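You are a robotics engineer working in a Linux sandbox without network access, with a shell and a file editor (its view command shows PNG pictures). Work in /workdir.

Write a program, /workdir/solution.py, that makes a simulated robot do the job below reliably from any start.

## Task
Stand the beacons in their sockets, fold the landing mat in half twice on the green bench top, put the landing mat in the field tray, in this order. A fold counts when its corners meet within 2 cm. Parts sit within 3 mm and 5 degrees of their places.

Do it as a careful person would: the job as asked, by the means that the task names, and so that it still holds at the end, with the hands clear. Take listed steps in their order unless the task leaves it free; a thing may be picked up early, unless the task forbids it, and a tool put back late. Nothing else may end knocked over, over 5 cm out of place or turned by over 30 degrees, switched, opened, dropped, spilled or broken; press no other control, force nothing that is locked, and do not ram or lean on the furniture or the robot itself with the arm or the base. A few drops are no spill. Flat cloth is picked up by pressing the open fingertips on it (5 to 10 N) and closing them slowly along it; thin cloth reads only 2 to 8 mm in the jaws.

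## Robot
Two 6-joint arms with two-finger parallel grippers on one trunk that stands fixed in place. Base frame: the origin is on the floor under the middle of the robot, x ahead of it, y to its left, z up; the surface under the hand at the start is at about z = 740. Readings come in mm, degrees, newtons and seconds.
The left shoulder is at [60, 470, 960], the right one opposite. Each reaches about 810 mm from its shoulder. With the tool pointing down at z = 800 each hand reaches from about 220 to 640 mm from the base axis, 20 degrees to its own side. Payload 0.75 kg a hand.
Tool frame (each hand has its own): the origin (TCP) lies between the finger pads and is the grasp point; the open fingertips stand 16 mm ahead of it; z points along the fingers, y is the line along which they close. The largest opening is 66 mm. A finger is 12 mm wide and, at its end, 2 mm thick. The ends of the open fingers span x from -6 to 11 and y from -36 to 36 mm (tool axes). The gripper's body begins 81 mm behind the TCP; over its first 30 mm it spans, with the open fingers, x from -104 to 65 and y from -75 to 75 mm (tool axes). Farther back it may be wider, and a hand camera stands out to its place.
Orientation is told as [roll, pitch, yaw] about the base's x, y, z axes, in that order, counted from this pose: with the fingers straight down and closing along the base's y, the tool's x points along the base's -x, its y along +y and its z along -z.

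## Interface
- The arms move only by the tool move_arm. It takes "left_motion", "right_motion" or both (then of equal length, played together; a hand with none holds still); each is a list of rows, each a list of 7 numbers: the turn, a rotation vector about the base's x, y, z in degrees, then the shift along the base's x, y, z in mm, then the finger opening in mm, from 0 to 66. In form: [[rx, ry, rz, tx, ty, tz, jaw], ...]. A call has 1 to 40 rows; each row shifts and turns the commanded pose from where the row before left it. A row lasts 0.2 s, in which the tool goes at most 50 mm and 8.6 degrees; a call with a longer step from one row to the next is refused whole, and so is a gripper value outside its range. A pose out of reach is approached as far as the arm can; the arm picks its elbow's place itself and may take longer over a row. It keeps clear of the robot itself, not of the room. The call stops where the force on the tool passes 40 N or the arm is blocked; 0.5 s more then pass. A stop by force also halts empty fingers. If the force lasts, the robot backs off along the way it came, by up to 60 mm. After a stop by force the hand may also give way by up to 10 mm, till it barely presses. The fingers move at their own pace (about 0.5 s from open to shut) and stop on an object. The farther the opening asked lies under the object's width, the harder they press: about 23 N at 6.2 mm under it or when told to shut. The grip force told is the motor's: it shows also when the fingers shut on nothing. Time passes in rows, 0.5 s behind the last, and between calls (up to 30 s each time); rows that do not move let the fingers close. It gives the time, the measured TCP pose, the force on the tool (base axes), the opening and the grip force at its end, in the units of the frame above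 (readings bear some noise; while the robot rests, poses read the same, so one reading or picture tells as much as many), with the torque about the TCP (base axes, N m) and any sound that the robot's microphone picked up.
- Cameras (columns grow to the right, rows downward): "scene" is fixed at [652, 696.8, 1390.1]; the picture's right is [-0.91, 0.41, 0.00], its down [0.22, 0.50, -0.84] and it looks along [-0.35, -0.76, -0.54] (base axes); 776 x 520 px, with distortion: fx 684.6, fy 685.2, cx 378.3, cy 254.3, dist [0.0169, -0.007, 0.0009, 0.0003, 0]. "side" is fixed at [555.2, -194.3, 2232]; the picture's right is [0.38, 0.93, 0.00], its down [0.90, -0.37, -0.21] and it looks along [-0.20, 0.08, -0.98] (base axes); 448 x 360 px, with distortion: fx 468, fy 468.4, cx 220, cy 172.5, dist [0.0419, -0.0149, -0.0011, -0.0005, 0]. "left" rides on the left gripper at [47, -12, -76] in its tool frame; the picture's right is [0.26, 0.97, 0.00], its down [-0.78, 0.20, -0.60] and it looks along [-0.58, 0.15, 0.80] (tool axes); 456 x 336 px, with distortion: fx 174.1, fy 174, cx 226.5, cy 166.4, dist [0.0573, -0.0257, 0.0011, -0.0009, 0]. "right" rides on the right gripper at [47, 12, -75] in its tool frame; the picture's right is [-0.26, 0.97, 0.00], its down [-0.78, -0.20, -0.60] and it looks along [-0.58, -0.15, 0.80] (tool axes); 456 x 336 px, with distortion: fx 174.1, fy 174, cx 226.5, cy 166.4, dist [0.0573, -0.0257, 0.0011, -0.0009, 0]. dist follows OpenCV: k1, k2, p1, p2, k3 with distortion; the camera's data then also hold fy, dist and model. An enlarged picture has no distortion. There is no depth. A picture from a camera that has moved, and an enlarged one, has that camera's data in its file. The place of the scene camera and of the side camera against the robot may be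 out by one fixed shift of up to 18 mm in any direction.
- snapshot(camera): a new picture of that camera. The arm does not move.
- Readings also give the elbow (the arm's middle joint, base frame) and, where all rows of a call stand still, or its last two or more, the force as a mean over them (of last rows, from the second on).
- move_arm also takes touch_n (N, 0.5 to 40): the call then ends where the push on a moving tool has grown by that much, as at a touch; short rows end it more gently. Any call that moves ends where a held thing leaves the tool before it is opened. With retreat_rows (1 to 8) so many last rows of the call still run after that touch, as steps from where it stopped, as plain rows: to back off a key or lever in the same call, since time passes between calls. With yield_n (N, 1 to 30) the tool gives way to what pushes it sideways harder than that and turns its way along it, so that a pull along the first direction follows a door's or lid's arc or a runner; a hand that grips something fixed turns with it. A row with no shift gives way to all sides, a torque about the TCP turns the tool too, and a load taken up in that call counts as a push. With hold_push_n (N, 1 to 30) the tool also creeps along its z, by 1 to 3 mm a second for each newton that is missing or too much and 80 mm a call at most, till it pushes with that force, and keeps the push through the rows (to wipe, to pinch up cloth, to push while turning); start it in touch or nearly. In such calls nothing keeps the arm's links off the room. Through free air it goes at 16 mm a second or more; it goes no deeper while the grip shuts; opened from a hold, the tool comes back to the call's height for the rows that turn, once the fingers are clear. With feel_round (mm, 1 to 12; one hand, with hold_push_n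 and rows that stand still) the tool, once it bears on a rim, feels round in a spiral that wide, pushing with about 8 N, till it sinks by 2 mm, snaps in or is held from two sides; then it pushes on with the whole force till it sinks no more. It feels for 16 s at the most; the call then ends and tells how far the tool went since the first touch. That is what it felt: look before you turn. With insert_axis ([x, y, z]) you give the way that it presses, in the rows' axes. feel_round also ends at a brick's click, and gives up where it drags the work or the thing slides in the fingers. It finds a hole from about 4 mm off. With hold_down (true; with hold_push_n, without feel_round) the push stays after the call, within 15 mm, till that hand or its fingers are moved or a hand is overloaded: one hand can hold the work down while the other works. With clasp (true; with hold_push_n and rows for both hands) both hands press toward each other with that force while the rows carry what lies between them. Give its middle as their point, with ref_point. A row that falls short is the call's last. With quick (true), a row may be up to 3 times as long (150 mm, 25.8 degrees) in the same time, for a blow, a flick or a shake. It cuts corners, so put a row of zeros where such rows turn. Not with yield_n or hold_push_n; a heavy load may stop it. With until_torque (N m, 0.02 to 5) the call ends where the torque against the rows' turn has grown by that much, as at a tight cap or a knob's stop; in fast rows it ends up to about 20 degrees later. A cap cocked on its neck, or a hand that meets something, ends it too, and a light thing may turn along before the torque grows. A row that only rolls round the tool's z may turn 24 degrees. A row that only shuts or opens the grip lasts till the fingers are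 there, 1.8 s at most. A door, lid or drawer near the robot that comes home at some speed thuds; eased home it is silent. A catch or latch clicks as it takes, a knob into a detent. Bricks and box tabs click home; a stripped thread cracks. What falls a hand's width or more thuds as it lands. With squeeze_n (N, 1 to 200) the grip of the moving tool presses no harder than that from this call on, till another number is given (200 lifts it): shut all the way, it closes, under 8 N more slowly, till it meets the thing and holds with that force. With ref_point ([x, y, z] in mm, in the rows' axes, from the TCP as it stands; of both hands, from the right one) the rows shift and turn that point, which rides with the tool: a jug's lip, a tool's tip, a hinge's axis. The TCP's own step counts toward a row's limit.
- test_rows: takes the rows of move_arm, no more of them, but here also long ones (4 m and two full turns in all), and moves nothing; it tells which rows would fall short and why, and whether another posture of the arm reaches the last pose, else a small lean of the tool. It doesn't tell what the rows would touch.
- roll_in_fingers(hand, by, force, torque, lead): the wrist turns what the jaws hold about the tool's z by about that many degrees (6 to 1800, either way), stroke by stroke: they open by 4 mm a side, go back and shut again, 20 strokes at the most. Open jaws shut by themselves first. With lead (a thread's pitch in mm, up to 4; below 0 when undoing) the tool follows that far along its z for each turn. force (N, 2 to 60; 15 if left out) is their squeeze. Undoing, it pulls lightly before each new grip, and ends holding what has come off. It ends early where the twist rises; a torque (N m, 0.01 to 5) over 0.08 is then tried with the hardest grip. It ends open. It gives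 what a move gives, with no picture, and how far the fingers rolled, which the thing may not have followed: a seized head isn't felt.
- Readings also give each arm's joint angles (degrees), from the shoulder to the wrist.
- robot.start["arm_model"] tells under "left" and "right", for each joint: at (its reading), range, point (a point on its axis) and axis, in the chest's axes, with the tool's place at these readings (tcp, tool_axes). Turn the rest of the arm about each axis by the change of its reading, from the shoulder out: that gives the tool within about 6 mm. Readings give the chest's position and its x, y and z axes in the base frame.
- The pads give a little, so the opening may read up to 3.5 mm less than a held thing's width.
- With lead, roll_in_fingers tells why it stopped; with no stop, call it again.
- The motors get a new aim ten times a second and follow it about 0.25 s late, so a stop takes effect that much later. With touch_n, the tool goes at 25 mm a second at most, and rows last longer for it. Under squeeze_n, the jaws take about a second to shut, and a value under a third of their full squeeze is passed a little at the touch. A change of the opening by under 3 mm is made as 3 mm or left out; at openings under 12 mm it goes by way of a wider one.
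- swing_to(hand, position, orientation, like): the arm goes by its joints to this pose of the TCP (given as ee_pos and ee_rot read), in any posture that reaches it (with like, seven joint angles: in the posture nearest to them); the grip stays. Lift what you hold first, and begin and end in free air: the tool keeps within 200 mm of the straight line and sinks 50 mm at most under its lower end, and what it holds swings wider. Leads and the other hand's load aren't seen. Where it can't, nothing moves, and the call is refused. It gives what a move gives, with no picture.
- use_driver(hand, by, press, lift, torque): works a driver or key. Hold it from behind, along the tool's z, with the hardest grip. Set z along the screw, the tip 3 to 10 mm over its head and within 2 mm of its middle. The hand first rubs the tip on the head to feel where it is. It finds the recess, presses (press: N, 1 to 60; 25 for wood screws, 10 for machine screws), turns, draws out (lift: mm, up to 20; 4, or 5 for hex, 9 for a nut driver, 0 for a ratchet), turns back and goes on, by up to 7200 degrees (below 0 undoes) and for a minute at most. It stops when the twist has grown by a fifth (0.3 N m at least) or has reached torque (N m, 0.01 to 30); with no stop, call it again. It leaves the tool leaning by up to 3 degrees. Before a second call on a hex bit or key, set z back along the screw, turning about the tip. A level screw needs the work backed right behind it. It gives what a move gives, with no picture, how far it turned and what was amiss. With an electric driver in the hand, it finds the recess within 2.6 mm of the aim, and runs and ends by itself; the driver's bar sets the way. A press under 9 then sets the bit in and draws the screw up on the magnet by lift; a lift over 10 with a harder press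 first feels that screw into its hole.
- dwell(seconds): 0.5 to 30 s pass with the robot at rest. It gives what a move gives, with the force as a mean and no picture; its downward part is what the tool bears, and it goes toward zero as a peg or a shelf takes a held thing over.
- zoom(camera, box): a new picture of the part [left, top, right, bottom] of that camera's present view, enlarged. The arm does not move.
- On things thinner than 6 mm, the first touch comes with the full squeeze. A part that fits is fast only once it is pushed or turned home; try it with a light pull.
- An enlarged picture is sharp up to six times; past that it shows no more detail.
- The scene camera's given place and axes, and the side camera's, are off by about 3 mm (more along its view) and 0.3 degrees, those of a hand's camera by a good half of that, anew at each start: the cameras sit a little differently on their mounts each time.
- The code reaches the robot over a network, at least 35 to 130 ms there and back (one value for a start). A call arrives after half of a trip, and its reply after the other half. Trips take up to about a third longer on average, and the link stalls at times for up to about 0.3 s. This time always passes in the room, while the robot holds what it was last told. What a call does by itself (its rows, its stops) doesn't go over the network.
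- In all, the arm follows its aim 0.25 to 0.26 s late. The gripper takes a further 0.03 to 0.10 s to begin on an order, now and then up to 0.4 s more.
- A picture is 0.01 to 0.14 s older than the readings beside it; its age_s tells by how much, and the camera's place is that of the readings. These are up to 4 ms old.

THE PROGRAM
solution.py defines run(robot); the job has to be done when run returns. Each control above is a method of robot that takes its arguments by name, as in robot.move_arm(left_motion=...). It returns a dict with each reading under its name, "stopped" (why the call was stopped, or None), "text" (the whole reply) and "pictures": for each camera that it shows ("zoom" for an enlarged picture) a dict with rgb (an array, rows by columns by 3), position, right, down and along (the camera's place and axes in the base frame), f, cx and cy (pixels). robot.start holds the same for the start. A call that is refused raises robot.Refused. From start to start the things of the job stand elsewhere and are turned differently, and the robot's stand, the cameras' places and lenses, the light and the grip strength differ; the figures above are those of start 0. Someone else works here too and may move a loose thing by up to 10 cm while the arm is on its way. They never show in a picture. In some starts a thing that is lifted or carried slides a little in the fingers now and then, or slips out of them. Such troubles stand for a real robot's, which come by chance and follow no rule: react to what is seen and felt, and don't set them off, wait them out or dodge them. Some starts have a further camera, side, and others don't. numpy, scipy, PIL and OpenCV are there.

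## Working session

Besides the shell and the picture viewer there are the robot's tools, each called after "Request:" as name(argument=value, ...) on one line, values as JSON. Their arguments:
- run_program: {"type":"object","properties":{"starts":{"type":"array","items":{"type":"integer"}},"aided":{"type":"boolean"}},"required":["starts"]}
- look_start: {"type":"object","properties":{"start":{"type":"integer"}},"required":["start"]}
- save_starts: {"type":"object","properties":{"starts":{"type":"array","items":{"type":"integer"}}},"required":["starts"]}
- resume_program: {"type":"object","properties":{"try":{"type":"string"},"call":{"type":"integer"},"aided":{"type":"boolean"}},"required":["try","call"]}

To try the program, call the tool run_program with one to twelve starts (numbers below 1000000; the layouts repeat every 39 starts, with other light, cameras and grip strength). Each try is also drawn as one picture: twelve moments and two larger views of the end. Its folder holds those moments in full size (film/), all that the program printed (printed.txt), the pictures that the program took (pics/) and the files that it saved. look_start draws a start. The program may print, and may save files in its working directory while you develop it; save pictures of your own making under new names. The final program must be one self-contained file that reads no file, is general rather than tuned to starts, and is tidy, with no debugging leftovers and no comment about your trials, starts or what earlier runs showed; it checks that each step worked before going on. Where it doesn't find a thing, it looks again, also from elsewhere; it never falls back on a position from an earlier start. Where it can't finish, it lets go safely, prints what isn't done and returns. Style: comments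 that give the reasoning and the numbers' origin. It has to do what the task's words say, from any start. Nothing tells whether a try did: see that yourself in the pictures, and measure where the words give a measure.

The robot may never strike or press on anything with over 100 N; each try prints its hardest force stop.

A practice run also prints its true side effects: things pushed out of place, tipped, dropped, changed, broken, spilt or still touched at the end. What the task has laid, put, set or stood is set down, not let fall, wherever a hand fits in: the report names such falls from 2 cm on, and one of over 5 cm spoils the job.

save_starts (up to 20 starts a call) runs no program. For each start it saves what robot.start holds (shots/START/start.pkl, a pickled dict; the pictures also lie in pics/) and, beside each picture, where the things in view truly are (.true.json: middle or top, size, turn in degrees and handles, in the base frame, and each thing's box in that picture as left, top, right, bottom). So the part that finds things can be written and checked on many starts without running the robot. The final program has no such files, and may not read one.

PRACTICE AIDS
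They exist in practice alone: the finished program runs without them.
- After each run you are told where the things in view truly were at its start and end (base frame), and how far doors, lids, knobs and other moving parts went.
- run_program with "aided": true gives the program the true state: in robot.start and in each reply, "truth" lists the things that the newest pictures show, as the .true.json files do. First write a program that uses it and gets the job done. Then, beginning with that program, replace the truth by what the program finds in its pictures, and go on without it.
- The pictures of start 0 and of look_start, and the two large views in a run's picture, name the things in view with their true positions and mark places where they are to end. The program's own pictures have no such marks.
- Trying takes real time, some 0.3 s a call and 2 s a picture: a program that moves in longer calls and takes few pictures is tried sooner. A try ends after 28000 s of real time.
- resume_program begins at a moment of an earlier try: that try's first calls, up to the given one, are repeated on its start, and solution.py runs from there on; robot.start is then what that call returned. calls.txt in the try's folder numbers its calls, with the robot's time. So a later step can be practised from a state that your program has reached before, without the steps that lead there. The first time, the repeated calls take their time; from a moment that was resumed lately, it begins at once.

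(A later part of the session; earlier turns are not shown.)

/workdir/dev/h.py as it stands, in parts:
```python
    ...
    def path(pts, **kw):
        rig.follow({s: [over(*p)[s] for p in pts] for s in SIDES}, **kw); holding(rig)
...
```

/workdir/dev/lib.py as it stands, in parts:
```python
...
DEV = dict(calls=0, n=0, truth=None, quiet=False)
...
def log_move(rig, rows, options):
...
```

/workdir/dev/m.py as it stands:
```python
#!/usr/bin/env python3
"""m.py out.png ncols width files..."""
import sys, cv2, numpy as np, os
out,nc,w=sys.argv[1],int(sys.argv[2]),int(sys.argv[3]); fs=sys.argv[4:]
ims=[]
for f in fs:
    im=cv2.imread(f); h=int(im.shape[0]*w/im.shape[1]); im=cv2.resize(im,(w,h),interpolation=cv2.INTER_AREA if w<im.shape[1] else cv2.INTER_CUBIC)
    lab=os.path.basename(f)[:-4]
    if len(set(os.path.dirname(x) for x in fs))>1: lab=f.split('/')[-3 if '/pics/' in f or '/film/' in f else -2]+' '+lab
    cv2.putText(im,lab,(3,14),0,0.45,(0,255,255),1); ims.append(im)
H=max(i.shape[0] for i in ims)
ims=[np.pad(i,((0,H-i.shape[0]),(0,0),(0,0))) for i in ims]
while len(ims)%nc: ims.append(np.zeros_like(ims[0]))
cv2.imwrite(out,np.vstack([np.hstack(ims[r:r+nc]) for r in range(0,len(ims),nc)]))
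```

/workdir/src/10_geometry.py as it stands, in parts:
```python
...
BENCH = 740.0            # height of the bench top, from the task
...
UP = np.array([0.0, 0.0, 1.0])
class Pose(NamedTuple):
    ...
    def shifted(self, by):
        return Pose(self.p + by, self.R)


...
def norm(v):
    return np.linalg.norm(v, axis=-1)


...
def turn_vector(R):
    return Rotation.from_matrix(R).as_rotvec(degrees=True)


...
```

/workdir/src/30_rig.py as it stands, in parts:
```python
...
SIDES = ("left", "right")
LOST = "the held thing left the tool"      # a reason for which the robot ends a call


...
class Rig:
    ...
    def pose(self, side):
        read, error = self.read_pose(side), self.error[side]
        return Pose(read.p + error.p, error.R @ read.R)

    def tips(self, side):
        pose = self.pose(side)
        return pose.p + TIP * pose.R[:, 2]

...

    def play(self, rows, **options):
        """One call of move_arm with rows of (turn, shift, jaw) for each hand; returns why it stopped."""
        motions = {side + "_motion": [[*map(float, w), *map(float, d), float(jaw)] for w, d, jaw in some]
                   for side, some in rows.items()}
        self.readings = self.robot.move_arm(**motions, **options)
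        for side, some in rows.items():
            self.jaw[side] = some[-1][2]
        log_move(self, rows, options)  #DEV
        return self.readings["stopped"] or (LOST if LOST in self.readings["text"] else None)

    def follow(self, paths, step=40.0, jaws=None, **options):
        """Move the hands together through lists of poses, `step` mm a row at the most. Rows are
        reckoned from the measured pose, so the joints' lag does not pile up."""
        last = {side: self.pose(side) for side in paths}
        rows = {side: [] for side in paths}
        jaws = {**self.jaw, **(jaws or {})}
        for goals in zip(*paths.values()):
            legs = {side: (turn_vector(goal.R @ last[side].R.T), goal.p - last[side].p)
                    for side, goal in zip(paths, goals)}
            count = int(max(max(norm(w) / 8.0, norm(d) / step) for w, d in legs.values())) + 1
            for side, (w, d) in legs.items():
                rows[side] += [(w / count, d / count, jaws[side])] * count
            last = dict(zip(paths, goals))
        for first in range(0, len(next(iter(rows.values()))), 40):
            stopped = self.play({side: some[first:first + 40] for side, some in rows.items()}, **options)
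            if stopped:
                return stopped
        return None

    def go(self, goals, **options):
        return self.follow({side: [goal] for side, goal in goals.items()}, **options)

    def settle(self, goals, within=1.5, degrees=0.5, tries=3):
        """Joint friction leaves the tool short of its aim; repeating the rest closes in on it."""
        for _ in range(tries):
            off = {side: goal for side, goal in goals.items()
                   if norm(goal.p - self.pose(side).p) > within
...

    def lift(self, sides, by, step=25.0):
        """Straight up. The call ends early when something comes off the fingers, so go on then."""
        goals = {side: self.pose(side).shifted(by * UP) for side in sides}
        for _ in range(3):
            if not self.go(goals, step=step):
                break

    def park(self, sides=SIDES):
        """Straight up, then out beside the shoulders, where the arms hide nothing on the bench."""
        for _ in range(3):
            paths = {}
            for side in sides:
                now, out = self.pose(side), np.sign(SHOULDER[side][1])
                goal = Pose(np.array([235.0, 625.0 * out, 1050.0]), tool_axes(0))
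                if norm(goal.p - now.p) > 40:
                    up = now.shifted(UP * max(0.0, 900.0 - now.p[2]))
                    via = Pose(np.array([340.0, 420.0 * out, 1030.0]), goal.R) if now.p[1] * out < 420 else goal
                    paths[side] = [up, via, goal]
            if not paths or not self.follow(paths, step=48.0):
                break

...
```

View /workdir/view/a.png

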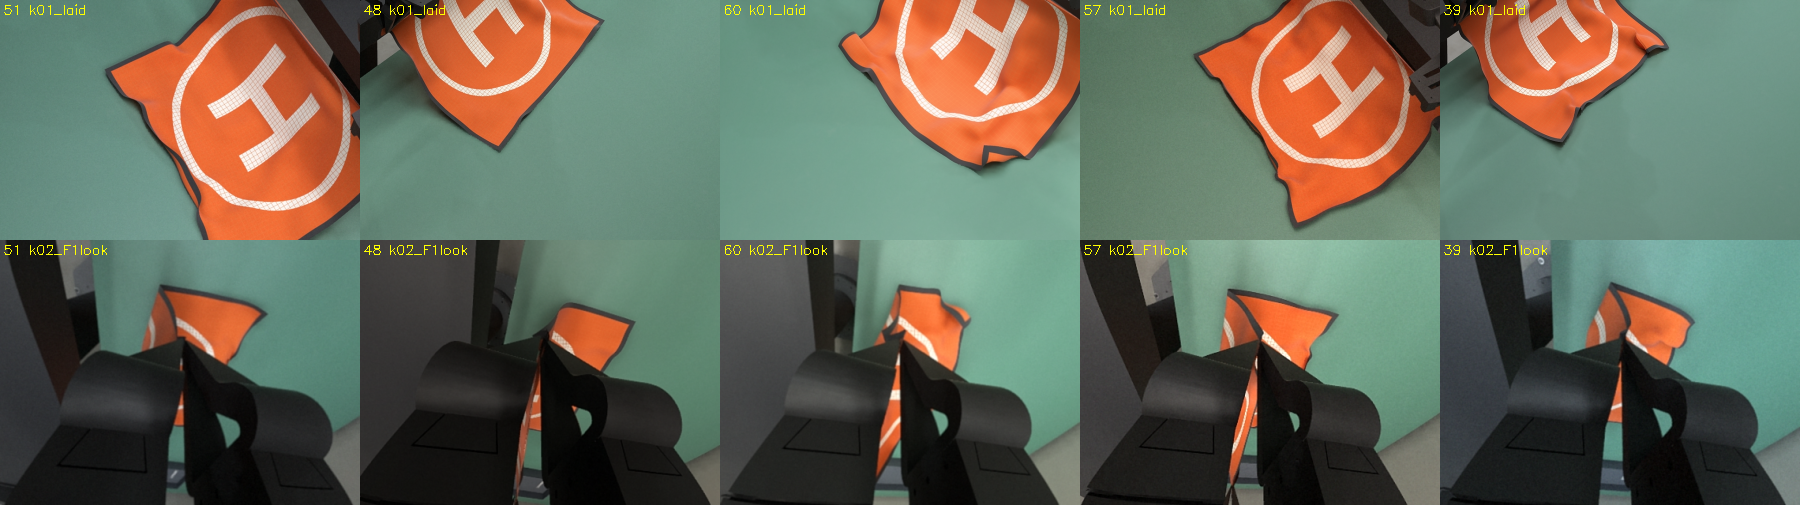

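```bash
cd /workdir && python3 dev/m.py view/a.png 4 400 $(for s in 51 57 39 60; do ls runs/020_start$s/d*_mat.png | head -1; done) $(for s in 51 57 39 60; do n=$(grep -c PREDRAG runs/020_start$s/log.txt); ls runs/020_start$s/d*_mat.png | sed -n "$((n+2))p"; done) && echo ok
```

```text
ok
```

View /workdir/view/a.png

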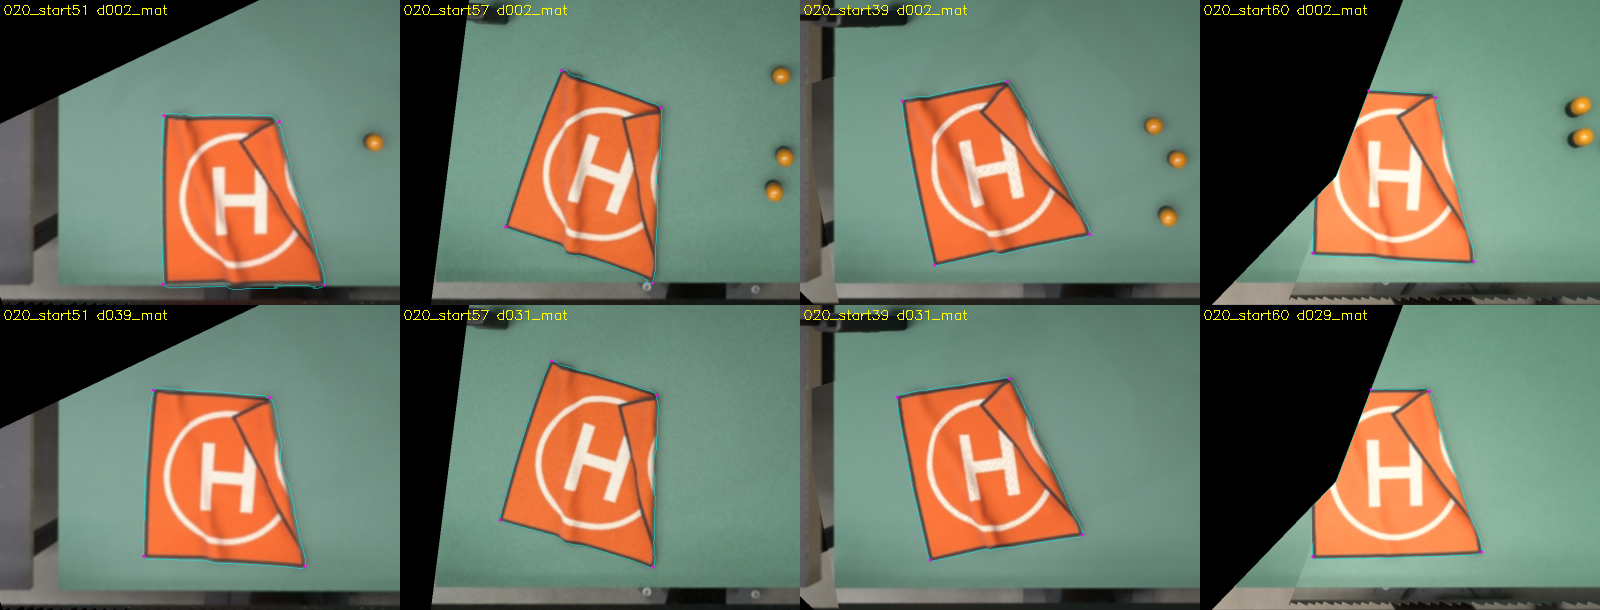

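```bash
cd /workdir
python3 - <<'EOF'
import re
p='/workdir/src/30_rig.py'; s=open(p).read()
a=s.index('    def play('); b=s.index('    def go(')
s=s[:a]+'''    def play(self, rows, **options):
        """One call of move_arm with rows of (turn, shift, jaw) for each hand; returns why it ended early."""
        motions = {side + "_motion": [[*map(float, w), *map(float, d), float(jaw)] for w, d, jaw in some]
                   for side, some in rows.items()}
        self.readings = self.robot.move_arm(**motions, **options)
        for side, some in rows.items():
            self.jaw[side] = some[-1][2]
        log_move(self, rows, options)  #DEV
        return self.readings["stopped"] or next((why for why in (LOST, SHORT) if why in self.readings["text"]), None)

    def follow(self, paths, step=40.0, jaws=None, **options):
        """Move the hands together through lists of poses, `step` mm a row at the most. Rows are
        reckoned from the measured pose, so the joints' lag does not pile up. A pose out of reach
        ends the robot's call; the path then goes on with the next one."""
        last = {side: self.pose(side) for side in paths}
        rows, legs_done = {side: [] for side in paths}, []
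        jaws = {**self.jaw, **(jaws or {})}
        for number, goals in enumerate(zip(*paths.values()), 1):
            legs = {side: (turn_vector(goal.R @ last[side].R.T), goal.p - last[side].p)
                    for side, goal in zip(paths, goals)}
            count = int(max(max(norm(w) / 8.0, norm(d) / step) for w, d in legs.values())) + 1
            for side, (w, d) in legs.items():
                rows[side] += [(w / count, d / count, jaws[side])] * count
            legs_done += [number] * count
            last = dict(zip(paths, goals))
        for first in range(0, len(legs_done), 40):
            why = self.play({side: some[first:first + 40] for side, some in rows.items()}, **options)
            if why == SHORT:
                row = re.search(r"row (\\d+)", self.readings["text"])
                done = legs_done[min(first + (int(row.group(1)) if row else 40), len(legs_done)) - 1]
                return self.follow({side: path[done:] for side, path in paths.items()}, step, jaws, **options)
            if why:
                return why
        return None

'''+s[b:]
a=s.index('    def lift('); b=s.index('    def park(')
s=s[:a]+'''    def rise(self, sides, height, step=25.0):
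        """Straight up until the fingertips are that high over the bench. After a press the command
        lies up to 30 mm under the tool, and a call ends when something comes off the fingers, so
        one move may not get there."""
        goals = {side: self.pose(side).shifted((BENCH + height - self.tips(side)[2]) * UP) for side in sides}
        for _ in range(4):
            low = {side: goal for side, goal in goals.items() if self.pose(side).p[2] < goal.p[2] - 3 - height / 8}
            if not low:
                break
            self.go(low, step=step)

    def lift(self, sides, by, step=25.0):
        self.rise(sides, min(self.tips(side)[2] for side in sides) - BENCH + by, step)

'''+s[b:]
s=s.replace('''LOST = "the held thing left the tool"      # a reason for which the robot ends a call
''','''LOST = "the held thing left the tool"      # two reasons for which the robot ends a call
SHORT = "out of reach"
''')
s=s.replace('''            if not paths or not self.follow(paths, step=48.0):
                break''','''            if paths:
                self.follow(paths, step=48.0)''')
open(p,'w').write(s)
EOF
cat src/00*.py 2>/dev/null; ls src; sed -n 1,20p src/10_geometry.py; cat build.py
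```

```text
05_dev.py
10_geometry.py
20_vision.py
22_kit.py
25_mat.py
30_rig.py
35_room.py
40_beacons.py
50_pinch.py
import copy
import itertools
from functools import cached_property
from typing import NamedTuple

import cv2
import numpy as np
from scipy.spatial.transform import Rotation

# Lengths are in mm, angles in degrees, forces in N; places are in the base frame.
BENCH = 740.0            # height of the bench top, from the task
TIP = 16.0               # the fingertips stand this far ahead of the TCP
WIDE = 66.0              # largest opening
UPPER_ARM, FOREARM, WRIST = 305.8, 300.0, 199.7   # link lengths, from the arm model
SHOULDER = {"left": np.array([60.0, 470.0, 960.0]), "right": np.array([60.0, -470.0, 960.0])}
STAND_FRONT, STAND_TOP = 173.0, 846.0             # the robot's own stand, triangulated in pictures
FINGERS_DOWN = np.diag([-1.0, 1.0, -1.0])         # tool axes at roll = pitch = yaw = 0
UP = np.array([0.0, 0.0, 1.0])


#!/usr/bin/env python3
"""build.py [final] [extra files]: joins src/ into solution.py"""
import sys, glob, re
final = 'final' in sys.argv
extra = [a for a in sys.argv[1:] if a.endswith('.py')]
out = ''
for f in sorted(glob.glob('/workdir/src/*.py')):
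    if final and '_dev' in f: continue
    out += open(f).read()
for f in extra: out += '\n\n' + open(f).read()
if final: out = ''.join(l for l in out.splitlines(True) if '#DEV' not in l)
dest = '/workdir/dev/lib.py' if 'lib' in sys.argv else '/workdir/solution.py'
open(dest, 'w').write(out); compile(out, dest, 'exec'); print(dest, len(out.splitlines()), 'lines')
```

```bash
cd /workdir && ls && wc -l src/*.py dev/*.py
```

```text
__pycache__
build.py
dev
pics
runs
shots
solution.py
src
start0
view
    63 src/05_dev.py
   152 src/10_geometry.py
   252 src/20_vision.py
   196 src/22_kit.py
    64 src/25_mat.py
   174 src/30_rig.py
    82 src/35_room.py
   239 src/40_beacons.py
    59 src/50_pinch.py
    13 dev/after.py
    66 dev/base0.py
    47 dev/c0.py
    78 dev/c1.py
    12 dev/cam.py
    29 dev/camerr.py
     3 dev/col.py
    12 dev/e1.py
    56 dev/e10.py
    54 dev/e11.py
   210 dev/e12.py
    40 dev/e13.py
   105 dev/e14.py
    25 dev/e15.py
    23 dev/e2.py
    20 dev/e3.py
    15 dev/e4.py
    58 dev/e5.py
    14 dev/e6.py
    26 dev/e7.py
    73 dev/e8.py
   107 dev/e9.py
    86 dev/h.py
    22 dev/kin.py
    27 dev/kv.py
  1208 dev/lib.py
    14 dev/m.py
    27 dev/mont.py
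     3 dev/pio.py
    48 dev/search.py
    36 dev/study.py
    18 dev/summ.py
    11 dev/t_b.py
    20 dev/t_kit.py
     8 dev/t_ly.py
     9 dev/t_ly2.py
    13 dev/t_mat.py
    15 dev/t_tray.py
   110 dev/vis0.py
    16 dev/wb.py
  4058 total
```

```bash
cd /workdir && cat src/05_dev.py src/10_geometry.py src/30_rig.py
```

```text
import pickle, os, time, re
DEV = dict(calls=0, n=0, truth=None, quiet=False)
def rnd(v, k=0):
    import numpy as np
    v = np.round(np.asarray(v, float), k)
    return (v.astype(int) if k == 0 else v).tolist()
def say(*a):
    with open('log.txt', 'a') as f: print(*a, file=f)
def log_move(rig, rows, options):
    r = rig.readings; out = []
    for h in rows:
        P = rig.pose(h); e = Rotation.from_matrix(P.R @ FINGERS_DOWN).as_euler('xyz', degrees=True)
        out.append(('%s %s %s F%s o%.1f g%.0f' % (h[0], rnd(P.p, 1), rnd(e, 1), rnd(r[h + '_force']), r[h + '_opening'], r[h + '_finger_force'])).replace(', ', ','))
    DEV['calls'] += 1
    n = len(next(iter(rows.values())))
    if r['clock'] - DEV.get('clock', 0) < 0.2 * n + 0.3 or 'short' in r['text'] or 'left the' in r['text']: say('  TEXT', n, 'rows:', ' / '.join(l for l in r['text'].splitlines() if not re.match(r'(left_|right_|chest|clock)', l))[:400])
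    DEV['clock'] = r['clock']
    say(' %d t=%.0f' % (DEV['calls'], r['clock']), ' | '.join(out), ' '.join(k for k in options if k != 'insert_axis'), (r['stopped'] or '')[:110], r.get('sound') or '')
def log_truth(reply):
    DEV['calls'] += 1
    t = reply.get('truth')
    if t:
        t = t['things'] if isinstance(t, dict) else t
        DEV['truth'] = t
        for m in t:
            if m['name'] == 'landing mat' and m['own_corners'] != DEV.get('mat'):
                DEV['mat'] = m['own_corners']; say('  TRUE mat', rnd(m['own_corners']), 'top', m['top_z'], 'open', m['lies_open'])
def log_fit(rig, side, view, marks, fit):
    say(('  fit d%d %s %s %s sd%s %d/%d' % (DEV['n'] + 1, side, rnd(fit.turn, 1), rnd(fit.shift), rnd(fit.spread[:3], 1) + rnd(fit.spread[3:]), fit.met.sum(), fit.in_sight.sum())).replace(', ', ','))
    im = view.rgb.copy(); uv = marks_in_picture(view, marks)[1]
    for (u, v), ok in zip(uv[fit.in_sight], fit.met[fit.in_sight]): cv2.circle(im, (int(round(u)), int(round(v))), 1, (0, 0, 255) if ok else (255, 0, 255), -1)
    save('fit_' + side, im)
def save(name, im):
    DEV['n'] += 1
    cv2.imwrite('d%03d_%s.png' % (DEV['n'], name), np.clip(im, 0, 255).astype(np.uint8)[..., ::-1])
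def save_plan(name, plan, lines=(), dots=()):
    im = np.clip(plan.rgb, 0, 255).astype(np.uint8)
    for l in lines: cv2.polylines(im, [np.round(np.asarray(l) - plan.low).astype(np.int32)], False, (0, 255, 255), 1)
    for d in dots: cv2.circle(im, tuple(int(x) for x in np.round(np.asarray(d)[:2] - plan.low)), 3, (255, 0, 255), -1)
    save(name, im.transpose(1, 0, 2)[::-1, ::-1])
def log_dome(view, foot, uv, offset):
    if norm(foot - view.eye) > 400: return
    say('  dome d%d' % (DEV['n'] + 1), rnd(foot, 1), 'n', len(offset), 'rms %.2f' % np.sqrt(np.mean(offset**2)))
    if DEV['quiet']: return
    im = cv2.resize(view.rgb, None, fx=2, fy=2, interpolation=cv2.INTER_CUBIC)
    cv2.polylines(im, [np.round(silhouette(view, foot + BEACON) * 2 + 0.5).astype(np.int32)], True, (0, 255, 255), 1)
    for u, v in uv: cv2.circle(im, (int(round(2 * u + .5)), int(round(2 * v + .5))), 1, (0, 0, 255), -1)
    save('dome', im)
def own():
    """True corners in the program's frame."""
    t = np.array(DEV['mat'], float); (y0, d0), (y1, d1) = DEV['frame']
    t[:, :2] += d0 + np.outer((t[:, 1] - y0) / (y1 - y0), d1 - d0); t[:, 2] -= 740
    return t
def set_frame(room, mat):
    ty = min((-445, -495, -545), key=lambda y: abs(y - room.tray.origin[1])); c0 = np.array(DEV['mat'][0][:2])
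    seen = min((c.tip for c in mat.corners()), key=lambda p: np.linalg.norm(p - c0)); d0 = room.tray.origin - [273, ty]
    DEV['frame'] = (ty, d0), (c0[1], (seen - c0 + d0) / 2 if np.linalg.norm(seen - c0 - d0) < 14 else d0); say('frame', rnd(d0), rnd(seen - c0))
def keep(tag, rig, views, **extra):
    DEV['k'] = DEV.get('k', 0) + 1
    d = dict(views=[{k: v for k, v in w.__dict__.items() if k not in ('smooth', 'masks', 'levels')} for w in views], own=own() if 'frame' in DEV and 'mat' in DEV else None,
             tips={s: rig.tips(s) for s in SIDES}, R={s: rig.pose(s).R for s in SIDES}, **extra)
    pickle.dump(d, open('k%02d_%s.pkl' % (DEV['k'], tag), 'wb'))
def spread(t): return max(np.linalg.norm(p - q) for p in t for q in t)
import copy
import itertools
from functools import cached_property
from typing import NamedTuple

import cv2
import numpy as np
from scipy.spatial.transform import Rotation

# Lengths are in mm, angles in degrees, forces in N; places are in the base frame.
BENCH = 740.0            # height of the bench top, from the task
TIP = 16.0               # the fingertips stand this far ahead of the TCP
WIDE = 66.0              # largest opening
UPPER_ARM, FOREARM, WRIST = 305.8, 300.0, 199.7   # link lengths, from the arm model
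SHOULDER = {"left": np.array([60.0, 470.0, 960.0]), "right": np.array([60.0, -470.0, 960.0])}
STAND_FRONT, STAND_TOP = 173.0, 846.0             # the robot's own stand, triangulated in pictures
FINGERS_DOWN = np.diag([-1.0, 1.0, -1.0])         # tool axes at roll = pitch = yaw = 0
UP = np.array([0.0, 0.0, 1.0])


class Pose(NamedTuple):
    """Place of a TCP and the tool's axes (as columns)."""
    p: np.ndarray
    R: np.ndarray

    def shifted(self, by):
        return Pose(self.p + by, self.R)


def unit(v):
    v = np.asarray(v, float)
    return v / max(np.linalg.norm(v), 1e-9)


def norm(v):
    return np.linalg.norm(v, axis=-1)


def at_height(xy, z):
    return np.array([xy[0], xy[1], z], float)


def way(angle):
    """Level unit vector (x, y) of a heading."""
    return np.array([np.cos(np.radians(angle)), np.sin(np.radians(angle))])


def heading_of(v):
    return float(np.degrees(np.arctan2(v[1], v[0])))


def wrap(angle):
    return (angle + 180.0) % 360.0 - 180.0


def left_of(v):
    """The (x, y) vector or vectors turned a quarter turn to the left."""
    return np.stack([-v[..., 1], v[..., 0]], -1)


def turn(vector):
    return Rotation.from_rotvec(vector, degrees=True).as_matrix()


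def turn_vector(R):
    return Rotation.from_matrix(R).as_rotvec(degrees=True)


def tool_axes(heading, lean=0.0):
    """Fingers down, the hand camera looking toward `heading`, the fingertips leaning that way by
    `lean`. The lean is about the closing line, so both fingertips stay at one height."""
    return Rotation.from_euler("yz", [-lean, heading], degrees=True).as_matrix() @ FINGERS_DOWN


def tips_at(point, R):
    """The pose that has the middle between the fingertips at `point`."""
    return Pose(np.asarray(point, float) - TIP * R[:, 2], R)


def reach_to_spare(side, pose):
    """How much farther out the wrist could go. Joint 2 ends with the upper arm 9 degrees above
    level, which shortens the reach for wrists below that line."""
    d = pose.p - WRIST * pose.R[:, 2] - SHOULDER[side]
    out = np.hypot(d[0], d[1])
    if d[2] > out * np.tan(np.radians(9.0)):
        return UPPER_ARM + FOREARM - np.hypot(out, d[2])
    elbow = UPPER_ARM * way(9.0)
    if out < elbow[0]:
        return FOREARM
    return FOREARM - np.hypot(out - elbow[0], d[2] - elbow[1])


def reaching(side, point, R, sideways=False):
    """The pose with the fingertips at `point` and the axes R, tipped away from the shoulder (or
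    only along y) by as little as brings it well within reach."""
    axis = at_height(-left_of(unit((point - SHOULDER[side])[:2] * [not sideways, 1])), 0)
    poses = [tips_at(point, turn(tilt * axis) @ R) for tilt in range(0, 57, 4)]
    return next((pose for pose in poses if reach_to_spare(side, pose) > 20), poses[-1])


# The hand's bulk as boxes in tool axes: finger rail, hand camera, the housing opposite it, wrist.
HAND_BOXES = np.array([[(-35, -76, -125), (30, 76, -81)], [(30, -32, -100), (66, 32, -60)],
                       [(-104, -28, -150), (-35, 28, -81)], [(-40, -45, -230), (40, 45, -125)]], float)
HAND = np.array([corner for low, high in HAND_BOXES for corner in itertools.product(*zip(low, high))])


def stand_clearance(pose):
    corners = pose.p + HAND @ pose.R.T
    return np.maximum(corners[:, 0] - STAND_FRONT, corners[:, 2] - STAND_TOP).min()


def gap_between(a, b):
    """The gap between two hands that stand in a row along their x axes, whatever their offset sideways."""
    def one_way(a, b):
        corners = ((a.p + HAND @ a.R.T - b.p) @ b.R)[:, None, ::2]
        return norm(corners - np.clip(corners, HAND_BOXES[:, 0, ::2], HAND_BOXES[:, 1, ::2])).min()
    return min(one_way(a, b), one_way(b, a))


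def elbow_of(side, pose):
    """The elbow's place (elbow up) for a pose."""
    d = pose.p - WRIST * pose.R[:, 2] - SHOULDER[side]
    out, far = np.hypot(d[0], d[1]), min(norm(d), UPPER_ARM + FOREARM - 1)
    rise = np.arctan2(d[2], out) + np.arccos((UPPER_ARM**2 + far**2 - FOREARM**2) / (2 * UPPER_ARM * far))
    return SHOULDER[side] + UPPER_ARM * at_height(np.cos(rise) * d[:2] / out, np.sin(rise))


def arm_balls(side, pose):
    """Balls (x, y, z, radius) that cover an arm, to tell what it hides from a camera."""
    wrist, elbow = pose.p - WRIST * pose.R[:, 2], elbow_of(side, pose)
    balls = [(*(a + (b - a) * t), 55.0)
             for a, b in ((SHOULDER[side] - 110 * UP, SHOULDER[side]), (SHOULDER[side], elbow), (elbow, wrist))
             for t in np.linspace(0, 1, 8)]
    hand = [(0, 0, -170, 55), (0, 0, -120, 55), (0, 50, -100, 50), (0, -50, -100, 50), (-75, 0, -120, 55),
            (45, 0, -85, 32), (0, 35, -50, 42), (0, -35, -50, 42), (0, 25, -5, 30), (0, -25, -5, 30)]
    return np.array(balls + [(*(pose.p + pose.R @ ball[:3]), ball[3]) for ball in hand])


def hidden(eye, points, balls):
    """Which points an eye cannot see for the balls or for the robot's stand."""
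    d = points - eye
    far = norm(d)
    d = d / far[:, None]
    out = np.zeros(len(points), bool)
    for *middle, radius in balls:
        to = np.array(middle) - eye
        along = d @ to
        out |= (along > 0) & (along < far + radius) & (to @ to - along**2 < radius**2)
    if eye[2] > STAND_TOP:
        crossing = eye[0] + d[:, 0] * (STAND_TOP - eye[2]) / np.minimum(d[:, 2], -1e-6)
        out |= crossing < STAND_FRONT + 4
    return out


# ---------------------------------------------------------------- the robot

SIDES = ("left", "right")
LOST = "the held thing left the tool"      # two reasons for which the robot ends a call
SHORT = "out of reach"


class Trouble(Exception):
    """A step did not work; the text says which."""


class Rig:
    """The arms and cameras. Poses given to it and taken from it are true poses in the frame of
    the main fixed camera; it keeps, for each hand, how far the readings lie from those."""

    def __init__(self, robot):
        self.robot = robot
        self.readings = robot.start
        pictures = robot.start["pictures"]
        if "scene" not in pictures: pictures = {n: robot.snapshot(camera=n)["pictures"][n] for n in ("side", "scene")}  #DEV
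        if "clock" not in robot.start: self.readings = robot.dwell(seconds=0.5)  #DEV
        self.fixed = {name: View(pictures[name]) for name in ("side", "scene") if name in pictures}
        self.fixed_fits = {}
        self.jaw = dict.fromkeys(SIDES, WIDE)
        self.error = {side: Pose(np.zeros(3), np.eye(3)) for side in SIDES}
        self.located = dict.fromkeys(SIDES, False)

    def read_pose(self, side):
        R = Rotation.from_euler("xyz", self.readings[side + "_ee_rot"], degrees=True).as_matrix() @ FINGERS_DOWN
        return Pose(np.array(self.readings[side + "_ee_pos"], float), R)

    def pose(self, side):
        read, error = self.read_pose(side), self.error[side]
        return Pose(read.p + error.p, error.R @ read.R)

    def tips(self, side):
        pose = self.pose(side)
        return pose.p + TIP * pose.R[:, 2]

    def opening(self, side):
        return self.readings[side + "_opening"]

    def play(self, rows, **options):
        """One call of move_arm with rows of (turn, shift, jaw) for each hand; returns why it ended early."""
        motions = {side + "_motion": [[*map(float, w), *map(float, d), float(jaw)] for w, d, jaw in some]
                   for side, some in rows.items()}
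        self.readings = self.robot.move_arm(**motions, **options)
        for side, some in rows.items():
            self.jaw[side] = some[-1][2]
        log_move(self, rows, options)  #DEV
        return self.readings["stopped"] or next((why for why in (LOST, SHORT) if why in self.readings["text"]), None)

    def follow(self, paths, step=40.0, jaws=None, **options):
        """Move the hands together through lists of poses, `step` mm a row at the most. Rows are
        reckoned from the measured pose, so the joints' lag does not pile up. A pose out of reach
        ends the robot's call; the path then goes on with the next one."""
        last = {side: self.pose(side) for side in paths}
        rows, legs_done = {side: [] for side in paths}, []
        jaws = {**self.jaw, **(jaws or {})}
        for number, goals in enumerate(zip(*paths.values()), 1):
            legs = {side: (turn_vector(goal.R @ last[side].R.T), goal.p - last[side].p)
                    for side, goal in zip(paths, goals)}
            count = int(max(max(norm(w) / 8.0, norm(d) / step) for w, d in legs.values())) + 1
            for side, (w, d) in legs.items():
                rows[side] += [(w / count, d / count, jaws[side])] * count
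            legs_done += [number] * count
            last = dict(zip(paths, goals))
        for first in range(0, len(legs_done), 40):
            why = self.play({side: some[first:first + 40] for side, some in rows.items()}, **options)
            if why == SHORT:
                row = re.search(r"row (\d+)", self.readings["text"])
                done = legs_done[min(first + (int(row.group(1)) if row else 40), len(legs_done)) - 1]
                return self.follow({side: path[done:] for side, path in paths.items()}, step, jaws, **options)
            if why:
                return why
        return None

    def go(self, goals, **options):
        return self.follow({side: [goal] for side, goal in goals.items()}, **options)

    def settle(self, goals, within=1.5, degrees=0.5, tries=3):
        """Joint friction leaves the tool short of its aim; repeating the rest closes in on it."""
        for _ in range(tries):
            off = {side: goal for side, goal in goals.items()
                   if norm(goal.p - self.pose(side).p) > within
                   or norm(turn_vector(goal.R @ self.pose(side).R.T)) > degrees}
            if not off or self.go(off):
                break

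    def set_jaws(self, jaws, **options):
        return self.play({side: [(np.zeros(3), np.zeros(3), jaw)] for side, jaw in jaws.items()}, **options)

    def hold_still(self, sides, rows, **options):
        return self.play({side: [(np.zeros(3), np.zeros(3), self.jaw[side])] * rows for side in sides}, **options)

    def rise(self, sides, height, step=25.0):
        """Straight up until the fingertips are that high over the bench. After a press the command
        lies up to 30 mm under the tool, and a call ends when something comes off the fingers, so
        one move may not get there."""
        goals = {side: self.pose(side).shifted((BENCH + height - self.tips(side)[2]) * UP) for side in sides}
        for _ in range(4):
            low = {side: goal for side, goal in goals.items() if self.pose(side).p[2] < goal.p[2] - 3 - height / 8}
            if not low:
                break
            self.go(low, step=step)

    def lift(self, sides, by, step=25.0):
        self.rise(sides, min(self.tips(side)[2] for side in sides) - BENCH + by, step)

    def park(self, sides=SIDES):
        """Straight up, then out beside the shoulders, where the arms hide nothing on the bench."""
        for _ in range(3):
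            paths = {}
            for side in sides:
                now, out = self.pose(side), np.sign(SHOULDER[side][1])
                goal = Pose(np.array([235.0, 625.0 * out, 1050.0]), tool_axes(0))
                if norm(goal.p - now.p) > 40:
                    up = now.shifted(UP * max(0.0, 900.0 - now.p[2]))
                    via = Pose(np.array([340.0, 420.0 * out, 1030.0]), goal.R) if now.p[1] * out < 420 else goal
                    paths[side] = [up, via, goal]
            if paths:
                self.follow(paths, step=48.0)

    def balls(self, sides=SIDES):
        return np.vstack([arm_balls(side, self.pose(side)) for side in sides])

    def fixed_view(self, name, around=None):
        """A new picture from a fixed camera, enlarged on the points `around` if given."""
        if around is None:
            reply = self.robot.snapshot(camera=name)
            view = View(reply["pictures"][name], name)
        else:
            whole = self.fixed[name]
            uv = np.clip(whole.project(around), 0, whole.size)
            half = np.clip((np.ptp(uv, axis=0) / whole.size).max(), 1 / 6, 1) * whole.size / 2
            middle = np.clip((uv.min(0) + uv.max(0)) / 2, half, whole.size - half)
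            reply = self.robot.zoom(camera=name, box=[int(x) for x in (*(middle - half), *(middle + half))])
            view = View(reply["pictures"]["zoom"], name)
        log_truth(reply)  #DEV
        if name in self.fixed_fits:
            fit = self.fixed_fits[name]
            view.correct(turn(fit.turn), fit.shift, view.eye)
        view.blind = arm_shadow(view, self.balls())
        return view

    def hand_view(self, side, marks=None, load=None):
        """A new picture from a hand's camera, and the fit that places it among the marks. A good
        fit renews the hand's error: readings are off by up to 6 degrees and, with the fixed
        camera's own shift, 20 mm; from pose to pose that changes by about 1.5 degrees and 4 mm."""
        reply = self.robot.snapshot(camera=side)
        view = View(reply["pictures"][side], side)
        log_truth(reply)  #DEV
        read, error = self.read_pose(side), self.error[side]
        shadow = finger_shadow(view, read, self.opening(side))
        view.correct(error.R, error.p, read.p)
        view.blind = shadow | arm_shadow(view, self.balls([s for s in SIDES if s != side]))
        if marks is None:
            return view, None
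        if load is not None:
            view.blind |= shadow_of(view, load)
        pivot, doubt = read.p + error.p, (1.5, 4.0) if self.located[side] else (4.0, 10.0)
        fit = locate(view, marks, pivot, doubt)
        if fit.met.sum() < 0.6 * fit.in_sight.sum():     # perhaps caught on the wrong edges
            others = [locate(view, marks, pivot, doubt, first=first) for first in doubt[0] * np.r_[np.eye(3), -np.eye(3)]]
            fit = max([fit] + others, key=lambda f: f.met.sum())
        good = fit.met.sum() >= max(20, 0.3 * fit.in_sight.sum())
        if good:
            view.correct(turn(fit.turn), fit.shift, pivot)
            self.error[side] = Pose(error.p + fit.shift, turn(fit.turn) @ error.R)
            self.located[side] = True
        log_fit(self, side + ('' if good else '_BAD'), view, marks, fit)  #DEV
        return view, fit if good else None
```

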